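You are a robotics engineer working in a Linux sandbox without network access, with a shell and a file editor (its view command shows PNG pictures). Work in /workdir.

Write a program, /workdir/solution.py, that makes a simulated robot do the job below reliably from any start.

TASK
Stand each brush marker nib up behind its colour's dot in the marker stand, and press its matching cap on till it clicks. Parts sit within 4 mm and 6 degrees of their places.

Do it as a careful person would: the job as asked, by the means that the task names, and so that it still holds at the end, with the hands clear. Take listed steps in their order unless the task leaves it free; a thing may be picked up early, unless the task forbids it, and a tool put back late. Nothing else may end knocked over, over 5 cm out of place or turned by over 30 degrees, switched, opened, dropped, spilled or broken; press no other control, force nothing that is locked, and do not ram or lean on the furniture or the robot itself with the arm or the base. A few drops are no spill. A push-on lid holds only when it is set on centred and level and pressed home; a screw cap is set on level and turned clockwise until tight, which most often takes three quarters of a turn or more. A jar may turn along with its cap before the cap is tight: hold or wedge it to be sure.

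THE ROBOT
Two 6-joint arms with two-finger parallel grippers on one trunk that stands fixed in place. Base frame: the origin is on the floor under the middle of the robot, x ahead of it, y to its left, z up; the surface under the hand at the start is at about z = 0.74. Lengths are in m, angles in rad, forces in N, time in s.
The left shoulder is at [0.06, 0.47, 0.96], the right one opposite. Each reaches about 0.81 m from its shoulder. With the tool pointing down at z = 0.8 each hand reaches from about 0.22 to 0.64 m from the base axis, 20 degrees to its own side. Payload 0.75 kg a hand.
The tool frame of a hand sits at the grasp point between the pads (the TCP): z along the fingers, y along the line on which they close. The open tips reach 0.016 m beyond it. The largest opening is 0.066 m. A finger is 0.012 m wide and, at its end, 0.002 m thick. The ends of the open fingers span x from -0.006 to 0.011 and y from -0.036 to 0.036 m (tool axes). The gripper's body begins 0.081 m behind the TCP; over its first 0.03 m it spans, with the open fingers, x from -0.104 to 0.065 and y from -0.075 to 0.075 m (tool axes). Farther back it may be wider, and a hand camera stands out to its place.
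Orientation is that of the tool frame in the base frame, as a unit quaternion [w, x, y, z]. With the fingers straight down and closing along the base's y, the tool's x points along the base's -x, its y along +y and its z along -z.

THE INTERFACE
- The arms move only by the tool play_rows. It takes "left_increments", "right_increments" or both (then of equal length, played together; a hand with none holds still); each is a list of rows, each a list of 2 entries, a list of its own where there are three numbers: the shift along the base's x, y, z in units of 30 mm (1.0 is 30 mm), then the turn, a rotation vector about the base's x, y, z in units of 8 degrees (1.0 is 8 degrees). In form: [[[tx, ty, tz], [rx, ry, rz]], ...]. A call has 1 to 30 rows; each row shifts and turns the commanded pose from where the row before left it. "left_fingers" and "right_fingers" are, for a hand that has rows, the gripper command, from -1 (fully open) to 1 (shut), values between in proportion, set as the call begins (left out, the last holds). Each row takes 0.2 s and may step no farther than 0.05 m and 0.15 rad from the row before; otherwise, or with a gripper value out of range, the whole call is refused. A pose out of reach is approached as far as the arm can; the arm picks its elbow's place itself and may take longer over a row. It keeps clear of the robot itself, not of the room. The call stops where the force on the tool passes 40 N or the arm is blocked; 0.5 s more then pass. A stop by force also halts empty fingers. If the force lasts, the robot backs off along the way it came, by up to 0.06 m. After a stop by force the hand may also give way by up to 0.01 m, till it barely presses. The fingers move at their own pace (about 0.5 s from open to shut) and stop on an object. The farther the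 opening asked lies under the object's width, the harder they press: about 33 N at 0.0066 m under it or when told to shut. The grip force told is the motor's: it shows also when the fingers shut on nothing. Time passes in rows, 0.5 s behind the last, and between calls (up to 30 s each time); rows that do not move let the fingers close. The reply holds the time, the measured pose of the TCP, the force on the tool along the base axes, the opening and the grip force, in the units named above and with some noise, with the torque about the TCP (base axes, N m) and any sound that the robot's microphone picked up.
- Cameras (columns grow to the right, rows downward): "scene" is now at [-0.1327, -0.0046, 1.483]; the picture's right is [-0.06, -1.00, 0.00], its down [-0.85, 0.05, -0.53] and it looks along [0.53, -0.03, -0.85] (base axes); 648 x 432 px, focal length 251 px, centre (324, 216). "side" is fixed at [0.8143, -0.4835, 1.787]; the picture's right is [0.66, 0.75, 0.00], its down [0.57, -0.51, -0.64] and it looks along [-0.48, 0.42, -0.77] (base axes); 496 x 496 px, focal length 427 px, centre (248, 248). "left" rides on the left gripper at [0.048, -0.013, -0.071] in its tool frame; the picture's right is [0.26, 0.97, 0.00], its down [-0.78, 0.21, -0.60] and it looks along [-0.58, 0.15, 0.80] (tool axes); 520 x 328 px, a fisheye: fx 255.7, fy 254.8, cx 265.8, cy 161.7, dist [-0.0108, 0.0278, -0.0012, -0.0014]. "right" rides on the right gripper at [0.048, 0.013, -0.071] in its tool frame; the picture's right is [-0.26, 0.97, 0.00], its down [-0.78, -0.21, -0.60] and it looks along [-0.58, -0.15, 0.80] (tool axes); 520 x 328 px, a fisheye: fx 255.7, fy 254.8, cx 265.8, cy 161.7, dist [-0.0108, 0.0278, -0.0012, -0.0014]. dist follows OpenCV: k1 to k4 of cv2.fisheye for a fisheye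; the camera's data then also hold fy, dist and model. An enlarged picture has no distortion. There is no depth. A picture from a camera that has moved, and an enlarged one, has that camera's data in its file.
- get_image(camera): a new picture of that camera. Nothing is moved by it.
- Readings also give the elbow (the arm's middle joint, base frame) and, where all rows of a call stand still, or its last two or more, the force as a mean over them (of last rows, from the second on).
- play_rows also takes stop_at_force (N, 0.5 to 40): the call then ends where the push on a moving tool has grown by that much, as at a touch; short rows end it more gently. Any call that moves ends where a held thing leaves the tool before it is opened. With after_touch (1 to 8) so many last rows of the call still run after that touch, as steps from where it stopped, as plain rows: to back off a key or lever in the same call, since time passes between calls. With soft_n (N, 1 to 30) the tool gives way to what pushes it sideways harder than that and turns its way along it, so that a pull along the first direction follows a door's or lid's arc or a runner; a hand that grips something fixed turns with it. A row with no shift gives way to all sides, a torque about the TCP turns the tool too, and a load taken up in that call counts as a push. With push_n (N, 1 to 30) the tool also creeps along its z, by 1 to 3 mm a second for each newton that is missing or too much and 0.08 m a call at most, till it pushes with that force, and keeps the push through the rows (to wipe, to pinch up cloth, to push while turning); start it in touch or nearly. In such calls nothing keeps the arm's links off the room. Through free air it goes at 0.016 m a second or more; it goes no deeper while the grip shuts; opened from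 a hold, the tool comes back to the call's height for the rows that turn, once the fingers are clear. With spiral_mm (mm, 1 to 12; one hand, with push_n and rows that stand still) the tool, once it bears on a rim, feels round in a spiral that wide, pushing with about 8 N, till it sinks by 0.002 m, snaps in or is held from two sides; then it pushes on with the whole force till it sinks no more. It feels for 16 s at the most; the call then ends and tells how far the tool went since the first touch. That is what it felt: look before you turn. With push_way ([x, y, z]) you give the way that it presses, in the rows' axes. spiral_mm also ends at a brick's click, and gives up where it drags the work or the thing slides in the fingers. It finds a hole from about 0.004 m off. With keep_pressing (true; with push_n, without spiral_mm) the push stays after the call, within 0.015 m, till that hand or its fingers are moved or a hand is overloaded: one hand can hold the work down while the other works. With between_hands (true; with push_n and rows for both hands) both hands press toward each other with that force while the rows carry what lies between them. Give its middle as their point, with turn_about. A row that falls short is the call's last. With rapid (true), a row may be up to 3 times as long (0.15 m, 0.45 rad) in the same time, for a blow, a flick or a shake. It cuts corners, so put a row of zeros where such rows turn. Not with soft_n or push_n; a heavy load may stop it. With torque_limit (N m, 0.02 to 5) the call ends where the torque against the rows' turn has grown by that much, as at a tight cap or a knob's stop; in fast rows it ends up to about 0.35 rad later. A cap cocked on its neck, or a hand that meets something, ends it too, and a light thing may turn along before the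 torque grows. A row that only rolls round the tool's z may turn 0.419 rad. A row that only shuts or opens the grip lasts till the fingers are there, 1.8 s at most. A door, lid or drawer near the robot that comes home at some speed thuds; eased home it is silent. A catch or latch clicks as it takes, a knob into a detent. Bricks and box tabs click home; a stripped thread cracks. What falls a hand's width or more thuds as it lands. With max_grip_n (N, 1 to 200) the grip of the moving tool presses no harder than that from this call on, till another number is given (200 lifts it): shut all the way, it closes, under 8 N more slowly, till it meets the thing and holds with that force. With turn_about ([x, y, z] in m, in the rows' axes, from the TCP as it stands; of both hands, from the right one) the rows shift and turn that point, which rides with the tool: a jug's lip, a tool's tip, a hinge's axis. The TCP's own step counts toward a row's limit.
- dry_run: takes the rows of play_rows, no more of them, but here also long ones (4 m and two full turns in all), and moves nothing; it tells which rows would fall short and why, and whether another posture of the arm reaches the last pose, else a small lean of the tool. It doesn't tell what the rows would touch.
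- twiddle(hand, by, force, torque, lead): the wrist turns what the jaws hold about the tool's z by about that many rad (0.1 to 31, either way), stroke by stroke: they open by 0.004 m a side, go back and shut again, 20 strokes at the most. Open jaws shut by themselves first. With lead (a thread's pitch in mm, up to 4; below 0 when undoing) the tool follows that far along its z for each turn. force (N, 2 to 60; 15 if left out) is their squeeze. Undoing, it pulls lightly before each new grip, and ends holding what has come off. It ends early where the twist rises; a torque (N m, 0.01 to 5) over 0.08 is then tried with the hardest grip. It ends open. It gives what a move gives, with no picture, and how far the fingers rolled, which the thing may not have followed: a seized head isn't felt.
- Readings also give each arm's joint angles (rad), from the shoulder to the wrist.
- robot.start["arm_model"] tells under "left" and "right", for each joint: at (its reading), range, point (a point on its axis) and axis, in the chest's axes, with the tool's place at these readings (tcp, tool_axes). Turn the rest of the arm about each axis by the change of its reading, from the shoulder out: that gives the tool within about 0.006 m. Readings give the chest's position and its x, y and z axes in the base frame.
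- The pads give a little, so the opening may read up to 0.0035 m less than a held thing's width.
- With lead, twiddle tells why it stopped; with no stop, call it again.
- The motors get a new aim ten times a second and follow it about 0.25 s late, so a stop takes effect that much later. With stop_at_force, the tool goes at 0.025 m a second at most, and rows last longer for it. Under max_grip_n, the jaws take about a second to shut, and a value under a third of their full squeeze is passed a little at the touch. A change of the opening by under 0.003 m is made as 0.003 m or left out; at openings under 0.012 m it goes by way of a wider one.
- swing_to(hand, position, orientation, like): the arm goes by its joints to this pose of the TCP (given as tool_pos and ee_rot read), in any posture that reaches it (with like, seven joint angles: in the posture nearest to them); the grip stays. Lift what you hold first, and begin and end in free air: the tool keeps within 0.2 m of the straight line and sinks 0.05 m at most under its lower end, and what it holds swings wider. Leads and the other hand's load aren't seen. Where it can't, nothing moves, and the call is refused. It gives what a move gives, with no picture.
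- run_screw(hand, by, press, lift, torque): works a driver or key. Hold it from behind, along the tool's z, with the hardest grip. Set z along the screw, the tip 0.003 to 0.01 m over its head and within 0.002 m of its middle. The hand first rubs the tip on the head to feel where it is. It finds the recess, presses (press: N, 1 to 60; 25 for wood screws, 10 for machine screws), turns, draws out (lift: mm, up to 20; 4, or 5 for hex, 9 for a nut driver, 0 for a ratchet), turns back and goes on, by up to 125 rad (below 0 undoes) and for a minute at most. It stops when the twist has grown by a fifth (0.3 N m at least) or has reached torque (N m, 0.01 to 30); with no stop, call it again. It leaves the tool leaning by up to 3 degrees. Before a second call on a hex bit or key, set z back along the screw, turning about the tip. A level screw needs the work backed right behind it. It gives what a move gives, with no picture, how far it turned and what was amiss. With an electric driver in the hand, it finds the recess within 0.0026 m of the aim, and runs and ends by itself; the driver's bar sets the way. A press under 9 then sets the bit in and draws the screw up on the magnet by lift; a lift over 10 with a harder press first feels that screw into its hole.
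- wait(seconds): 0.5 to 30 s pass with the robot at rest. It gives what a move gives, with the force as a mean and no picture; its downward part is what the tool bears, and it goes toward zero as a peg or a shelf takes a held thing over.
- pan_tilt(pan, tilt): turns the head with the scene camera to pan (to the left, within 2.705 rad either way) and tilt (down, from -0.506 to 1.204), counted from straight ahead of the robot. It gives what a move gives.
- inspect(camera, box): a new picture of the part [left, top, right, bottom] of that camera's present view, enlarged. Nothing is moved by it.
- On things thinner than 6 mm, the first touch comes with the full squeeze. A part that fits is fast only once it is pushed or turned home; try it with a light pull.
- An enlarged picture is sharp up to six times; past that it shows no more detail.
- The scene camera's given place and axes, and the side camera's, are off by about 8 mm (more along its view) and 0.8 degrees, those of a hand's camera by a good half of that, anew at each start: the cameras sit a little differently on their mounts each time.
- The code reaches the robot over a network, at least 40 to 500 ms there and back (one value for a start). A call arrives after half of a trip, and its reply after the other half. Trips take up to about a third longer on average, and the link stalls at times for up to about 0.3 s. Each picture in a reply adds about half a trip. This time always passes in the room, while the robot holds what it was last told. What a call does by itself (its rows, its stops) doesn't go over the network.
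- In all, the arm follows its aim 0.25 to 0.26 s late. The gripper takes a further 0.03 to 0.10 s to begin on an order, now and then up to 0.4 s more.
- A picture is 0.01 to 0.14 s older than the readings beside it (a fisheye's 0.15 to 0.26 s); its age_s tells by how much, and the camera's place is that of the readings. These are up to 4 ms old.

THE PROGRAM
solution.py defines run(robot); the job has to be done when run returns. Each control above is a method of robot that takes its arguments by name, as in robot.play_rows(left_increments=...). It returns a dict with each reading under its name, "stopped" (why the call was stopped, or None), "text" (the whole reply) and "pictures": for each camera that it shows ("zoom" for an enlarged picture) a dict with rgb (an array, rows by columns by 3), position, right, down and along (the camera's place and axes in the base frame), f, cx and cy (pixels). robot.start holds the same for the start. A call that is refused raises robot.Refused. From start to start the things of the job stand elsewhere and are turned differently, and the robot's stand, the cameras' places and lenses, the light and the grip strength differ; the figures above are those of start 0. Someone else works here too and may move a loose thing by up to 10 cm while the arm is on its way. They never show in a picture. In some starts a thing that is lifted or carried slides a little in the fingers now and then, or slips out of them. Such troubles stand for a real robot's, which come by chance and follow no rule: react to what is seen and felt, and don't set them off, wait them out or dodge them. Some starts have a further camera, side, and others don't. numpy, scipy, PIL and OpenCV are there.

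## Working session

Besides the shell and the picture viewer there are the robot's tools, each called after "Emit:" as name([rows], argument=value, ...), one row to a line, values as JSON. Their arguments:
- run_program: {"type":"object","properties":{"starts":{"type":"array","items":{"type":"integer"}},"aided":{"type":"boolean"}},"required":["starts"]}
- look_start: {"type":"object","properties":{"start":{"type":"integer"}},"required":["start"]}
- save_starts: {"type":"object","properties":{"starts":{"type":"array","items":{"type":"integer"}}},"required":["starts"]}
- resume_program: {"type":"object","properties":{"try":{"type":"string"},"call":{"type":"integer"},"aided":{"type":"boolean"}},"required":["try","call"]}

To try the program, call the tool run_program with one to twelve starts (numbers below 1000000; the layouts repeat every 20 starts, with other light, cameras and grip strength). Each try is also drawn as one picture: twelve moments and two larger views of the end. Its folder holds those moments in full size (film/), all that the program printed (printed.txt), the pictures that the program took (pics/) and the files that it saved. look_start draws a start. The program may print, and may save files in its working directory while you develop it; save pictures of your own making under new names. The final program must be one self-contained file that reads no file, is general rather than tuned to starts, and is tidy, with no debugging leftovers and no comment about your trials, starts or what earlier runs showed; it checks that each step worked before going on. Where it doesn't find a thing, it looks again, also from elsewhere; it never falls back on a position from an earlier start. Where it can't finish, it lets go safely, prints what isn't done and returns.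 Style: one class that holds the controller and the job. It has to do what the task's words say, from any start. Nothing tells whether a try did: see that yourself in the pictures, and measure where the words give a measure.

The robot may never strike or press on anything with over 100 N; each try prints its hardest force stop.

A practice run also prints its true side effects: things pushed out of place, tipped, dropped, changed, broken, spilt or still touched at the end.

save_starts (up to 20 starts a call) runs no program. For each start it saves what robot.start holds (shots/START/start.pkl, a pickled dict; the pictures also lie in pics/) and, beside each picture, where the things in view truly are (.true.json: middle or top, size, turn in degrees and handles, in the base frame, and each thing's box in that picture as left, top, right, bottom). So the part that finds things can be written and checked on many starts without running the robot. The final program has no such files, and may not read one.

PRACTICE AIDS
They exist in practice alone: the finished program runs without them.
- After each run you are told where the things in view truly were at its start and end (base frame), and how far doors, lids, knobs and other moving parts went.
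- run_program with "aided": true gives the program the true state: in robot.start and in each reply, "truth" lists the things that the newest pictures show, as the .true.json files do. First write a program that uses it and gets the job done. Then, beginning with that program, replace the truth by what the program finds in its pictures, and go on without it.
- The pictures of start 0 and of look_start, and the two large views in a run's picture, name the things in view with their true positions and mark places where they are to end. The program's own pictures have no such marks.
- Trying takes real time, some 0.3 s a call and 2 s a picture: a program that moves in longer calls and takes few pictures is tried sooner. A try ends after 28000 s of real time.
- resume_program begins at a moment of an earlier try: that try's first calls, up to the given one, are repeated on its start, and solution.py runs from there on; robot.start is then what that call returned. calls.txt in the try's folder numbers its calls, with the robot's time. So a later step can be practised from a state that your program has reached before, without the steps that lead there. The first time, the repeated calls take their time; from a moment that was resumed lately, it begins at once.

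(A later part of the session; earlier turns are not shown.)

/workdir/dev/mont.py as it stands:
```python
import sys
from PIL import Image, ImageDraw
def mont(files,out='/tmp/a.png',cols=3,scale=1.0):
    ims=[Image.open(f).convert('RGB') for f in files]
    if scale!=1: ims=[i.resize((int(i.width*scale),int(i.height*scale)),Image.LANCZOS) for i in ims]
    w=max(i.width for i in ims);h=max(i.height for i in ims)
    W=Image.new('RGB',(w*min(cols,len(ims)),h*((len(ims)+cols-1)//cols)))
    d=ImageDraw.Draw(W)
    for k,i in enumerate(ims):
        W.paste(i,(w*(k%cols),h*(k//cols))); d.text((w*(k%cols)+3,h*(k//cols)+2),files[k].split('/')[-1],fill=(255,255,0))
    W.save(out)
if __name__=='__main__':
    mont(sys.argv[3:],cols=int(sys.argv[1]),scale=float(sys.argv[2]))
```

View /tmp/a.png

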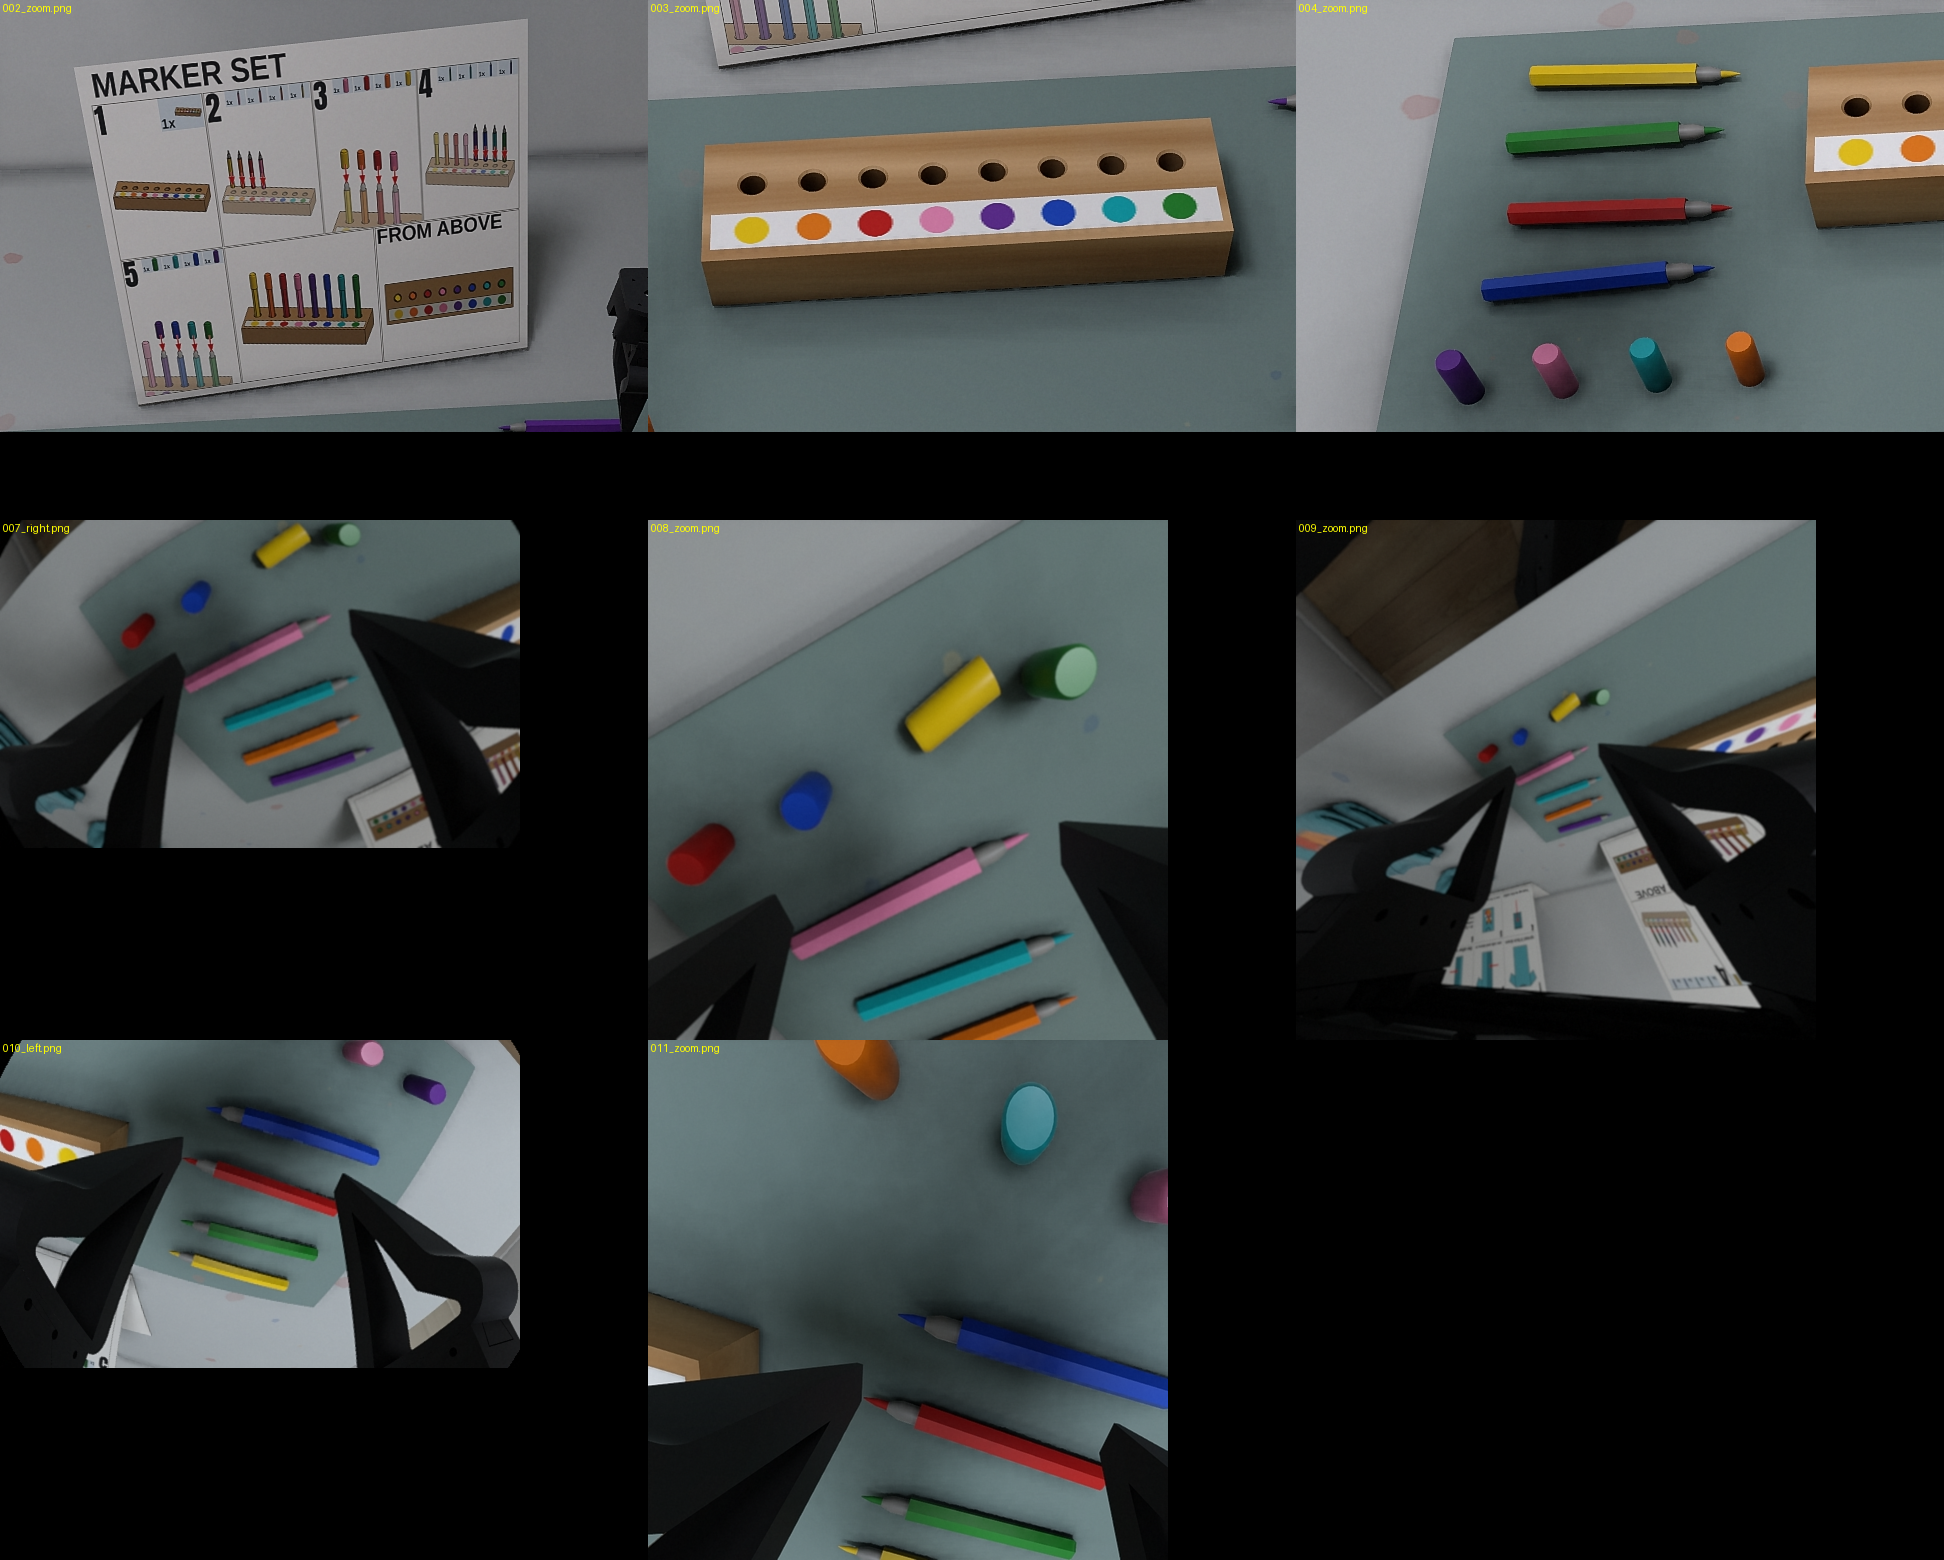

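```bash
cd /workdir; cat > dev/base0.py <<'E'
import numpy as np, time, pickle, os
from scipy.spatial.transform import Rotation as Rot
def q2R(q): return Rot.from_quat([q[1],q[2],q[3],q[0]]).as_matrix()
def rv(R): return Rot.from_matrix(R).as_rotvec()
def Rv(v): return Rot.from_rotvec(v).as_matrix()
def unit(v): v=np.asarray(v,float); return v/np.linalg.norm(v)
DOWN=np.diag([-1.,1,-1])
class B:
    def __init__(s,robot):
        s.r=robot; s.last=robot.start; s.log=[]
        s.cmd={h:s.pose(h) for h in('left','right')}
    def pose(s,h): return np.array(s.last[h+'_tool_pos']),q2R(s.last[h+'_ee_rot'])
    def rec(s,tag,r,**k):
        d={a:b for a,b in r.items() if a!='pictures'}; d.update(k); d['tag']=tag
        d['cmd']={h:(c[0].copy(),c[1].copy()) for h,c in s.cmd.items()}
        d['pics']=r.get('pictures')
        s.log.append(d)
    def rows(s,h,dp,dr,n,tag='',hold=0,**k):
        row=[(np.array(dp)/n/0.03).tolist(),(np.array(dr)/n/np.radians(8)).tolist()]
        if 'fingers' in k: k[h+'_fingers']=k.pop('fingers')
        r=s.r.play_rows(**{h+'_increments':[row]*n+[[[0,0,0],[0,0,0]]]*hold},**k)
        s.cmd[h]=(s.cmd[h][0]+dp,Rv(dr)@s.cmd[h][1]); s.last=r; s.rec(tag,r,hand=h)
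        if r['stopped']: print('STOP',tag,r['stopped'])
        return r
    def goto(s,h,p,R,tag='',v=0.03,w=0.1,**k):
        dp=np.array(p)-s.cmd[h][0]; dr=rv(R@s.cmd[h][1].T)
        n=int(max(1,np.ceil(np.linalg.norm(dp)/v),np.ceil(np.linalg.norm(dr)/w)))
        m=(n+26)//27
        for i in range(m): r=s.rows(h,dp/m,dr/m,(n+m-1)//m,tag,**k)
        return r
    def zoom(s,cam,box,tag=''):
        r=s.r.inspect(camera=cam,box=[float(b) for b in box]); s.rec(tag,r,cam=cam,state={a:b for a,b in s.last.items() if a not in('pictures','truth','text')}); return r['pictures']['zoom']
    def img(s,cam,tag=''):
        r=s.r.get_image(camera=cam); s.rec(tag,r,cam=cam,state={a:b for a,b in s.last.items() if a not in('pictures','truth','text')}); return r['pictures'][cam]
    def save(s): pickle.dump(s.log,open('log.pkl','wb'))
E
cat dev/base0.py > solution.py; cat >> solution.py <<'E'
def run(robot):
    b=B(robot); h='right'
    b.goto(h,[0.45,-0.05,0.87],DOWN,'go')
    for i in range(3): b.rows(h,np.zeros(3),np.zeros(3),1,'zero')
    b.zoom(h,[60,0,460,328],'wide')
    b.zoom(h,[200,0,300,100],'z1'); b.zoom(h,[240,60,340,160],'z2')
    for ax in range(3):
        for sg in (1,-1,-1,1):
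            for i in range(6):
                d=np.zeros(3); d[ax]=sg*0.001
                b.rows(h,d,np.zeros(3),1,'step')
    b.save()
E
```

```text
(no output)
```

Emit:
run_program(starts=[0,4])

```text
start 0: the program ran to its end; ended at 64 s after 79 calls; force stops 0; side effects: none; picture: runs/003_start0/film.png
truly, at the start (base frame, m): marker stand middle [0.467, -0.017, 0.77], turned -89.0 degrees; yellow brush marker middle [0.542, 0.256, 0.754], turned 112.0 degrees; orange brush marker middle [0.502, -0.296, 0.754], turned 69.0 degrees; red brush marker middle [0.434, 0.253, 0.754], turned 113.0 degrees; pink brush marker middle [0.39, -0.298, 0.754], turned 71.0 degrees; purple brush marker middle [0.562, -0.286, 0.754], turned 66.0 degrees; blue brush marker middle [0.384, 0.26, 0.754], turned 117.0 degrees; teal brush marker middle [0.45, -0.289, 0.754], turned 67.0 degrees; green brush marker middle [0.492, 0.262, 0.754], turned 115.0 degrees; yellow marker cap middle [0.322, -0.249, 0.756], turned -71.0 degrees; orange marker cap middle [0.318, 0.169, 0.765], turned 91.0 degrees; red marker cap middle [0.33, -0.366, 0.765], turned 91.0 degrees; pink marker cap middle [0.315, 0.273, 0.765], turned 91.0 degrees; purple marker cap middle [0.314, 0.325, 0.765], turned 91.0 degrees; blue marker cap middle [0.329, -0.314, 0.765], turned 91.0 degrees; teal marker cap middle [0.317, 0.221, 0.765], turned 91.0 degrees
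truly, at the end (base frame, m): marker stand middle [0.467, -0.017, 0.77], turned -89.0 degrees; yellow brush marker middle [0.542, 0.256, 0.754], turned 112.0 degrees; orange brush marker middle [0.502, -0.296, 0.754], turned 69.0 degrees; red brush marker middle [0.434, 0.253, 0.754], turned 113.0 degrees; pink brush marker middle [0.39, -0.298, 0.754], turned 71.0 degrees; purple brush marker middle [0.562, -0.286, 0.754], turned 66.0 degrees; blue brush marker middle [0.384, 0.26, 0.754], turned 117.0 degrees; teal brush marker middle [0.45, -0.289, 0.754], turned 67.0 degrees; green brush marker middle [0.492, 0.262, 0.754], turned 115.0 degrees; yellow marker cap middle [0.322, -0.249, 0.756], turned -71.0 degrees; orange marker cap middle [0.318, 0.169, 0.765], turned 91.0 degrees; red marker cap middle [0.33, -0.366, 0.765], turned 91.0 degrees; pink marker cap middle [0.315, 0.273, 0.765], turned 91.0 degrees; purple marker cap middle [0.314, 0.325, 0.765], turned 91.0 degrees; blue marker cap middle [0.329, -0.314, 0.765], turned 91.0 degrees; teal marker cap middle [0.317, 0.221, 0.765], turned 91.0 degrees

start 4: the program ran to its end; ended at 74 s after 79 calls; force stops 0; side effects: none; picture: runs/003_start4/film.png
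truly, at the start (base frame, m): marker stand middle [0.462, 0.001, 0.77], turned -89.0 degrees; yellow brush marker middle [0.539, 0.274, 0.754], turned 111.0 degrees; orange brush marker middle [0.496, -0.277, 0.754], turned 69.0 degrees; red brush marker middle [0.43, 0.272, 0.754], turned 112.0 degrees; pink brush marker middle [0.384, -0.279, 0.754], turned 71.0 degrees; purple brush marker middle [0.555, -0.268, 0.754], turned 66.0 degrees; blue brush marker middle [0.38, 0.279, 0.754], turned 117.0 degrees; teal brush marker middle [0.444, -0.27, 0.754], turned 66.0 degrees; green brush marker middle [0.488, 0.281, 0.754], turned 115.0 degrees; yellow marker cap middle [0.322, -0.224, 0.756], turned 21.0 degrees; orange marker cap middle [0.303, 0.2, 0.756], turned 119.0 degrees; red marker cap middle [0.317, -0.357, 0.756], turned 148.0 degrees; pink marker cap middle [0.312, 0.292, 0.765], turned 91.0 degrees; purple marker cap middle [0.292, 0.362, 0.756], turned -89.0 degrees; blue marker cap middle [0.322, -0.296, 0.765], turned 91.0 degrees; teal marker cap middle [0.313, 0.24, 0.765], turned 91.0 degrees
truly, at the end (base frame, m): marker stand middle [0.462, 0.001, 0.77], turned -89.0 degrees; yellow brush marker middle [0.539, 0.274, 0.754], turned 111.0 degrees; orange brush marker middle [0.496, -0.277, 0.754], turned 69.0 degrees; red brush marker middle [0.43, 0.272, 0.754], turned 112.0 degrees; pink brush marker middle [0.384, -0.279, 0.754], turned 71.0 degrees; purple brush marker middle [0.555, -0.268, 0.754], turned 66.0 degrees; blue brush marker middle [0.38, 0.279, 0.754], turned 117.0 degrees; teal brush marker middle [0.444, -0.27, 0.754], turned 66.0 degrees; green brush marker middle [0.488, 0.281, 0.754], turned 115.0 degrees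; yellow marker cap middle [0.322, -0.224, 0.756], turned 21.0 degrees; orange marker cap middle [0.303, 0.2, 0.756], turned 119.0 degrees; red marker cap middle [0.317, -0.357, 0.756], turned 148.0 degrees; pink marker cap middle [0.312, 0.292, 0.765], turned 91.0 degrees; purple marker cap middle [0.292, 0.362, 0.756], turned -89.0 degrees; blue marker cap middle [0.322, -0.296, 0.765], turned 91.0 degrees; teal marker cap middle [0.313, 0.24, 0.765], turned 91.0 degrees
```

```bash
cd /workdir; cat > /tmp/s.py <<'E'
import sys; sys.path.insert(0,'dev')
from base0 import *
np.set_printoptions(precision=1,suppress=True,linewidth=200)
L=pickle.load(open(sys.argv[1]+'/log.pkl','rb'))
for d in L:
    if 'hand' in d:
        h=d['hand']; c=d['cmd'][h]; p=np.array(d[h+'_tool_pos'])
        print(d['tag'],d['time'],c[0]*1000,p*1000,np.degrees(rv(q2R(d[h+'_ee_rot'])@c[1].T)),np.delete(np.array(d[h+'_joint angles'])*1000,2).astype(int),d[h+'_force'])
E
python3 /tmp/s.py runs/003_start0;  python3 /tmp/s.py runs/003_start4 | head -28; python3 dev/mont.py 3 1 runs/003_start0/pics/*zoom.png runs/003_start4/pics/*zoom.png
```

```text
go 1.6 [450. -50. 870.] [445.5 -52.8 868.8] [-0.2  0.3 -0.3] [ 824  892  791    2 1464  827] [-5.4, -5.2, 0.0]
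zero 2.4 [450. -50. 870.] [445.8 -52.4 868.6] [-0.1  0.2 -0.2] [ 824  894  787    2 1464  827] [-5.4, -6.2, -0.5]
zero 3.2 [450. -50. 870.] [445.9 -52.3 868.7] [-0.1  0.2 -0.2] [ 824  894  787    2 1464  827] [-5.0, -5.3, 0.3]
zero 4.1 [450. -50. 870.] [446.  -52.3 868.7] [-0.1  0.2 -0.2] [ 824  894  787    3 1464  827] [-6.4, -5.2, 0.4]
step 5.4 [451. -50. 870.] [446.9 -51.3 868.7] [-0.   0.2 -0.2] [ 824  899  777    3 1468  827] [-6.6, -5.9, -0.1]
step 6.2 [452. -50. 870.] [447.8 -50.4 868.7] [-0.   0.1 -0.2] [ 824  906  763    3 1473  827] [-6.1, -6.3, -1.2]
step 7.0 [453. -50. 870.] [448.3 -49.9 868.9] [ 0.1  0.1 -0.1] [ 824  909  756    3 1477  826] [-5.7, -6.0, -1.1]
step 7.9 [454. -50. 870.] [449.2 -49.8 869.2] [ 0.1  0.1 -0.1] [ 824  915  745    3 1484  822] [-5.7, -5.3, -0.7]
step 8.7 [455. -50. 870.] [450.1 -49.3 869.7] [ 0.1  0.1 -0.1] [ 822  922  733    3 1491  822] [-6.3, -6.6, -0.8]
step 9.5 [456. -50. 870.] [451.  -49.2 870.3] [0.1 0.1 0. ] [ 822  925  721    3 1496  820] [-6.0, -6.3, -0.1]
step 10.5 [455. -50. 870.] [451.9 -49.1 870.3] [ 0.2  0.  -0.1] [ 820  927  721    3 1494  820] [0.2, 1.7, 0.5]
step 11.4 [454. -50. 870.] [451.8 -49.2 869.9] [ 0.2  0.  -0.1] [ 820  925  723    3 1492  820] [3.0, 3.5, 1.1]
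step 12.3 [453. -50. 870.] [451.2 -50.2 867.5] [-0.   0.2 -0.1] [ 820  925  731    3 1489  820] [3.3, 3.8, 1.0]
step 13.1 [452. -50. 870.] [450.5 -50.7 865.8] [-0.1  0.3 -0.1] [ 820  923  738    3 1484  820] [3.3, 4.2, 0.5]
step 13.9 [451. -50. 870.] [449.6 -51.7 863.8] [-0.3  0.5 -0.1] [ 820  923  749    3 1480  820] [5.0, 5.2, -0.1]
step 14.8 [450. -50. 870.] [449.3 -52.  862.9] [-0.3  0.5 -0.1] [ 820  923  752    3 1478  820] [4.8, 5.3, -0.2]
step 15.6 [449. -50. 870.] [448.9 -52.2 861.5] [-0.3  0.6 -0.1] [ 820  922  757    3 1475  820] [6.0, 5.8, -1.4]
step 16.4 [448. -50. 870.] [448.  -53.2 860. ] [-0.5  0.7 -0.1] [ 820  922  764    3 1471  820] [6.1, 6.5, 0.6]
step 17.2 [447. -50. 870.] [447.2 -53.9 857.6] [-0.7  0.9 -0.1] [ 820  920  775    3 1466  820] [7.4, 6.6, -0.6]
step 18.1 [446. -50. 870.] [446.8 -54.3 858.4] [-0.7  0.9 -0.1] [ 820  915  782    3 1464  822] [6.4, 6.6, -0.1]
step 18.9 [445. -50. 870.] [446.4 -54.7 858.2] [-0.7  0.9 -0.2] [ 820  911  789    3 1461  822] [7.3, 6.7, -1.0]
step 19.8 [444. -50. 870.] [444.7 -54.1 858.7] [-0.7  0.9 -0.2] [ 824  909  792    3 1459  824] [7.6, 6.3, -1.0]
step 20.6 [445. -50. 870.] [444.4 -54.3 858.5] [-0.7  0.8 -0.2] [ 824  906  798    3 1457  824] [6.5, 7.0, -1.5]
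step 21.4 [446. -50. 870.] [444.4 -54.2 858.6] [-0.7  0.8 -0.1] [ 824  906  798    3 1457  824] [2.4, 2.9, -1.5]
step 22.3 [447. -50. 870.] [444.2 -54.6 858.9] [-0.8  1.  -0.1] [ 824  906  796    3 1463  824] [-0.5, -1.0, -1.3]
step 23.1 [448. -50. 870.] [444.9 -53.7 861.3] [-0.7  0.8 -0.1] [ 824  908  787    3 1466  824] [-1.1, -2.9, -0.6]
step 23.9 [449. -50. 870.] [445.  -53.4 862.3] [-0.6  0.8 -0.1] [ 824  908  782    3 1470  824] [-2.9, -2.6, -0.9]
step 24.7 [450. -50. 870.] [446.2 -51.8 865.1] [-0.3  0.5 -0.1] [ 824  908  771    3 1473  824] [-3.4, -4.6, -1.5]
step 25.5 [450. -49. 870.] [447.2 -51.1 867.4] [-0.2  0.3 -0.1] [ 824  909  763    3 1478  824] [-5.5, -5.3, -1.4]
step 26.4 [450. -48. 870.] [448.1 -50.  869.4] [-0.   0.2 -0.1] [ 824  909  754    3 1480  824] [-6.2, -6.4, -0.2]
step 27.2 [450. -47. 870.] [448.1 -50.  870.1] [ 0.1  0.2 -0.1] [ 824  911  750    3 1482  824] [-5.6, -6.1, -1.2]
step 28.0 [450. -46. 870.] [448.9 -49.2 870.4] [ 0.1  0.2 -0.1] [ 824  916  738    3 1489  824] [-5.5, -6.6, -0.8]
step 28.8 [450. -45. 870.] [449.7 -48.5 870.8] [ 0.1  0.2 -0.1] [ 824  923  724    3 1496  824] [-5.4, -6.5, -0.1]
step 29.6 [450. -44. 870.] [450.  -48.1 871.2] [ 0.1  0.2 -0.1] [ 824  927  717    3 1499  824] [-5.7, -6.4, 0.2]
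step 30.5 [450. -45. 870.] [450.  -48.  871.2] [ 0.1  0.2 -0.1] [ 824  927  717    3 1499  824] [-3.1, -4.1, -0.5]
step 31.3 [450. -46. 870.] [450.3 -47.4 871. ] [ 0.2  0.  -0.1] [ 824  925  719    3 1494  824] [0.6, 1.2, 0.3]
step 32.1 [450. -47. 870.] [449.8 -48.  869.5] [ 0.1  0.1 -0.1] [ 824  925  726    3 1492  826] [1.1, 4.1, 0.7]
step 33.1 [450. -48. 870.] [449.4 -48.2 868.6] [ 0.1  0.2 -0.1] [ 824  923  730    3 1489  826] [2.9, 3.7, 1.2]
step 33.9 [450. -49. 870.] [448.8 -49.  866.6] [-0.1  0.3 -0.1] [ 824  923  738    3 1485  826] [2.9, 3.0, 0.3]
step 34.7 [450. -50. 870.] [447.5 -50.6 862.5] [-0.3  0.6 -0.1] [ 824  922  756    3 1477  826] [5.2, 5.9, 0.7]
step 35.5 [450. -51. 870.] [447.4 -50.7 862.2] [-0.3  0.6 -0.1] [ 824  922  757    3 1475  826] [5.4, 4.6, 0.2]
step 36.4 [450. -52. 870.] [446.4 -51.8 859.3] [-0.6  0.8 -0.1] [ 824  920  770    3 1470  826] [5.9, 8.0, 0.0]
step 37.2 [450. -53. 870.] [445.7 -52.5 857.9] [-0.7  0.9 -0.1] [ 824  918  777    3 1466  824] [7.2, 7.0, -0.9]
step 38.0 [450. -54. 870.] [446.  -53.8 858.5] [-0.7  0.9 -0.1] [ 822  915  782    3 1464  822] [6.6, 6.5, -0.2]
step 38.8 [450. -55. 870.] [445.7 -54.2 858.4] [-0.7  0.9 -0.1] [ 822  913  787    3 1463  822] [6.8, 7.4, 0.0]
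step 39.6 [450. -56. 870.] [445.5 -54.8 858.4] [-0.7  0.9 -0.1] [ 820  908  796    3 1457  820] [5.2, 6.3, -0.9]
step 40.5 [450. -55. 870.] [445.5 -54.9 858.5] [-0.7  0.9 -0.1] [ 820  908  796    3 1457  820] [6.1, 6.7, -0.3]
step 41.3 [450. -54. 870.] [445.5 -54.9 858.7] [-0.7  0.9 -0.1] [ 820  908  796    3 1457  820] [4.5, 5.9, -0.8]
step 42.1 [450. -53. 870.] [445.5 -55.  858.9] [-0.7  0.9 -0.1] [ 820  908  796    3 1459  820] [0.7, 0.8, -1.8]
step 42.9 [450. -52. 870.] [445.9 -54.7 861. ] [-0.6  0.9 -0.1] [ 820  908  785    3 1466  820] [-1.6, -2.1, -1.1]
step 43.7 [450. -51. 870.] [446.  -54.6 861.2] [-0.6  0.9 -0.1] [ 820  908  785    3 1466  820] [-1.2, -0.8, -1.3]
step 44.6 [450. -50. 870.] [447.  -53.7 863.5] [-0.5  0.7 -0.1] [ 820  908  778    3 1470  820] [-1.4, -2.4, -0.8]
step 45.4 [450. -50. 871.] [447.9 -52.6 866.5] [-0.2  0.5 -0.1] [ 820  909  764    3 1477  820] [-4.1, -3.6, -1.1]
step 46.2 [450. -50. 872.] [447.9 -52.8 867. ] [-0.2  0.5 -0.1] [ 820  909  761    3 1480  820] [-3.2, -4.1, -0.9]
step 47.1 [450. -50. 873.] [448.  -52.6 868.2] [-0.2  0.5  0. ] [ 820  909  757    3 1484  820] [-3.6, -4.3, -1.6]
step 47.9 [450. -50. 874.] [448.  -52.6 868.3] [-0.2  0.5 -0.1] [ 820  909  759    3 1484  820] [-0.1, 0.0, -0.6]
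step 48.7 [450. -50. 875.] [447.8 -52.7 868.4] [-0.2  0.6 -0.1] [ 820  909  759    3 1485  820] [-0.8, -1.0, -1.1]
step 49.6 [450. -50. 876.] [447.8 -52.8 869.3] [-0.5  0.7  0. ] [ 820  911  754    3 1492  820] [-2.7, -2.8, -0.9]
step 50.4 [450. -50. 875.] [447.8 -52.8 869.5] [-0.5  0.7  0. ] [ 820  909  754    3 1491  820] [-1.1, -0.9, 0.1]
step 51.2 [450. -50. 874.] [448.  -52.5 869.7] [-0.5  0.6  0. ] [ 820  911  752    3 1492  820] [-5.0, -4.2, -0.5]
step 52.1 [450. -50. 873.] [448.5 -51.9 869.7] [-0.1  0.3 -0.1] [ 820  909  754    3 1484  820] [2.1, 2.5, 0.8]
step 52.9 [450. -50. 872.] [448.7 -51.7 869.6] [-0.   0.3 -0.1] [ 820  909  754    3 1482  820] [1.3, 1.4, 0.7]
step 53.7 [450. -50. 871.] [448.9 -51.5 869.6] [-0.   0.2 -0.1] [ 820  909  754    3 1480  820] [-0.3, 1.6, 1.0]
step 54.5 [450. -50. 870.] [449.5 -50.7 869.5] [ 0.2  0.1 -0.1] [ 820  909  756    3 1477  820] [2.3, 3.4, 1.5]
step 55.4 [450. -50. 869.] [449.5 -50.9 868.9] [ 0.2  0.1 -0.1] [ 820  909  759    3 1473  820] [2.3, 2.0, 0.6]
step 56.2 [450. -50. 868.] [449.6 -50.8 868.8] [ 0.3  0.  -0.1] [ 820  909  759    3 1471  820] [1.6, 2.5, 0.0]
step 57.0 [450. -50. 867.] [449.  -51.4 866.3] [ 0.1  0.2 -0.1] [ 820  908  770    3 1466  820] [2.4, 2.2, 0.9]
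step 57.8 [450. -50. 866.] [449.  -51.5 866.2] [ 0.1  0.2 -0.1] [ 820  908  770    3 1466  820] [1.0, 0.5, 0.9]
step 58.6 [450. -50. 865.] [449.2 -51.2 866.1] [ 0.2  0.1 -0.1] [ 820  908  770    3 1463  820] [2.5, 2.2, 1.0]
step 59.5 [450. -50. 864.] [449.1 -51.4 865.1] [ 0.2  0.1 -0.1] [ 820  908  775    3 1459  820] [2.5, 2.2, 1.1]
step 60.3 [450. -50. 865.] [449.  -51.4 865. ] [ 0.2  0.1 -0.1] [ 820  908  775    3 1459  820] [2.2, 2.4, 0.4]
step 61.1 [450. -50. 866.] [448.8 -51.6 864.9] [ 0.2  0.1 -0.1] [ 820  908  775    5 1459  820] [1.5, 1.9, -0.5]
step 62.0 [450. -50. 867.] [448.3 -52.1 864.6] [-0.   0.3 -0.1] [ 820  908  773    5 1464  820] [-1.2, -0.6, -0.7]
step 62.8 [450. -50. 868.] [448.  -52.4 864.6] [-0.1  0.3 -0.1] [ 820  908  773    5 1466  820] [-1.0, -1.5, -0.1]
step 63.6 [450. -50. 869.] [447.7 -52.9 864.7] [-0.2  0.5 -0.1] [ 820  909  771    5 1470  820] [-2.3, -3.1, -0.5]
step 64.4 [450. -50. 870.] [447.7 -52.8 865.4] [-0.3  0.6 -0.1] [ 820  909  770    5 1475  820] [-4.0, -3.3, -0.8]
go 1.9 [450. -50. 870.] [445.8 -55.9 872.9] [-0.2  0.5 -0.3] [ 819  881  799    3 1471  824] [-5.5, -5.5, -1.5]
zero 2.8 [450. -50. 870.] [446.3 -55.5 873.1] [-0.1  0.5 -0.3] [ 819  881  796    3 1470  824] [-5.0, -4.8, -0.4]
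zero 3.7 [450. -50. 870.] [446.3 -55.5 873.1] [-0.1  0.3 -0.3] [ 819  881  796    3 1470  824] [-5.8, -6.3, -0.4]
zero 4.7 [450. -50. 870.] [446.4 -55.4 873.1] [-0.1  0.3 -0.3] [ 819  881  796    3 1470  824] [-4.7, -6.4, 0.9]
step 6.6 [451. -50. 870.] [446.6 -55.4 872.5] [-0.1  0.3 -0.3] [ 819  885  794    3 1470  824] [-4.8, -5.1, 0.0]
step 7.6 [452. -50. 870.] [448.  -53.9 872.6] [ 0.   0.2 -0.3] [ 819  894  777    3 1477  824] [-5.6, -5.3, 0.0]
step 8.5 [453. -50. 870.] [448.7 -53.  871.6] [ 0.   0.2 -0.2] [ 819  902  763    3 1480  822] [-6.4, -6.4, -0.2]
step 9.4 [454. -50. 870.] [449.8 -52.2 871.5] [ 0.   0.2 -0.2] [ 819  909  749    3 1487  822] [-6.2, -7.1, -0.7]
step 10.4 [455. -50. 870.] [451.  -50.7 871.3] [ 0.2  0.1 -0.1] [ 819  916  737    3 1489  820] [0.4, 0.4, 0.5]
step 11.4 [456. -50. 870.] [452.  -51.  869.8] [ 0.3  0.1 -0.2] [ 817  916  742    5 1482  819] [-0.5, -0.8, 1.2]
step 12.3 [455. -50. 870.] [451.9 -51.2 869.7] [ 0.2  0.1 -0.2] [ 817  916  742    5 1484  819] [-2.5, -2.6, -0.3]
step 13.2 [454. -50. 870.] [452.  -51.2 869.7] [ 0.3  0.1 -0.2] [ 817  916  742    5 1482  819] [2.7, 2.8, 1.3]
step 14.1 [453. -50. 870.] [450.8 -52.5 866.1] [ 0.   0.3 -0.2] [ 817  916  754    5 1475  819] [4.2, 4.5, 0.1]
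step 15.1 [452. -50. 870.] [450.6 -52.8 865. ] [ 0.   0.3 -0.2] [ 817  916  757    5 1473  819] [4.3, 4.6, -0.3]
step 16.0 [451. -50. 870.] [449.2 -54.  861. ] [-0.5  0.7 -0.2] [ 817  916  771    5 1468  819] [6.3, 6.2, 0.0]
step 16.9 [450. -50. 870.] [449.  -54.1 860.8] [-0.5  0.7 -0.2] [ 817  915  773    5 1466  819] [3.9, 5.0, -0.6]
step 17.8 [449. -50. 870.] [447.8 -55.6 859.1] [-0.5  0.8 -0.2] [ 817  909  791    5 1457  819] [5.6, 7.6, -0.2]
step 18.8 [448. -50. 870.] [447.4 -55.6 859.1] [-0.5  0.8 -0.1] [ 817  908  792    5 1457  819] [4.8, 4.4, -1.6]
step 19.8 [447. -50. 870.] [445.2 -55.1 859.1] [-0.5  0.8 -0.1] [ 820  902  803    5 1454  820] [7.8, 7.2, -0.2]
step 20.7 [446. -50. 870.] [445.1 -55.  859.3] [-0.5  0.8 -0.1] [ 820  902  805    5 1454  822] [6.8, 6.2, -1.5]
step 21.6 [445. -50. 870.] [443.7 -54.9 858.7] [-0.5  0.8 -0.1] [ 824  899  812    5 1449  824] [7.2, 7.1, -0.5]
step 22.6 [444. -50. 870.] [442.9 -55.2 859.5] [-0.5  0.8 -0.1] [ 824  890  824    5 1442  824] [6.3, 6.4, -0.1]
step 23.5 [445. -50. 870.] [442.8 -55.1 859.6] [-0.5  0.8 -0.1] [ 824  890  826    5 1442  824] [2.2, 1.9, -1.1]
step 24.5 [446. -50. 870.] [442.8 -55.1 859.8] [-0.5  0.8 -0.1] [ 824  890  824    5 1442  824] [2.5, 2.0, -1.6]
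step 25.4 [447. -50. 870.] [442.3 -55.5 860.5] [-0.6  0.9 -0.1] [ 824  890  824    5 1447  824] [-1.0, -1.3, -1.7]
step 26.4 [448. -50. 870.] [444.2 -53.7 865.7] [-0.2  0.5 -0.1] [ 824  890  805    5 1456  824] [-2.8, -3.2, -1.3]
step 27.3 [449. -50. 870.] [445.2 -52.5 868.7] [ 0.1  0.3 -0.1] [ 824  890  796    5 1459  824] [-3.8, -4.0, -0.3]
step 28.3 [450. -50. 870.] [446.2 -51.4 871.1] [ 0.3  0.1 -0.1] [ 824  890  787    5 1464  824] [-5.7, -5.7, -0.9]Exception ignored on flushing sys.stdout:
BrokenPipeError: [Errno 32] Broken pipe
```

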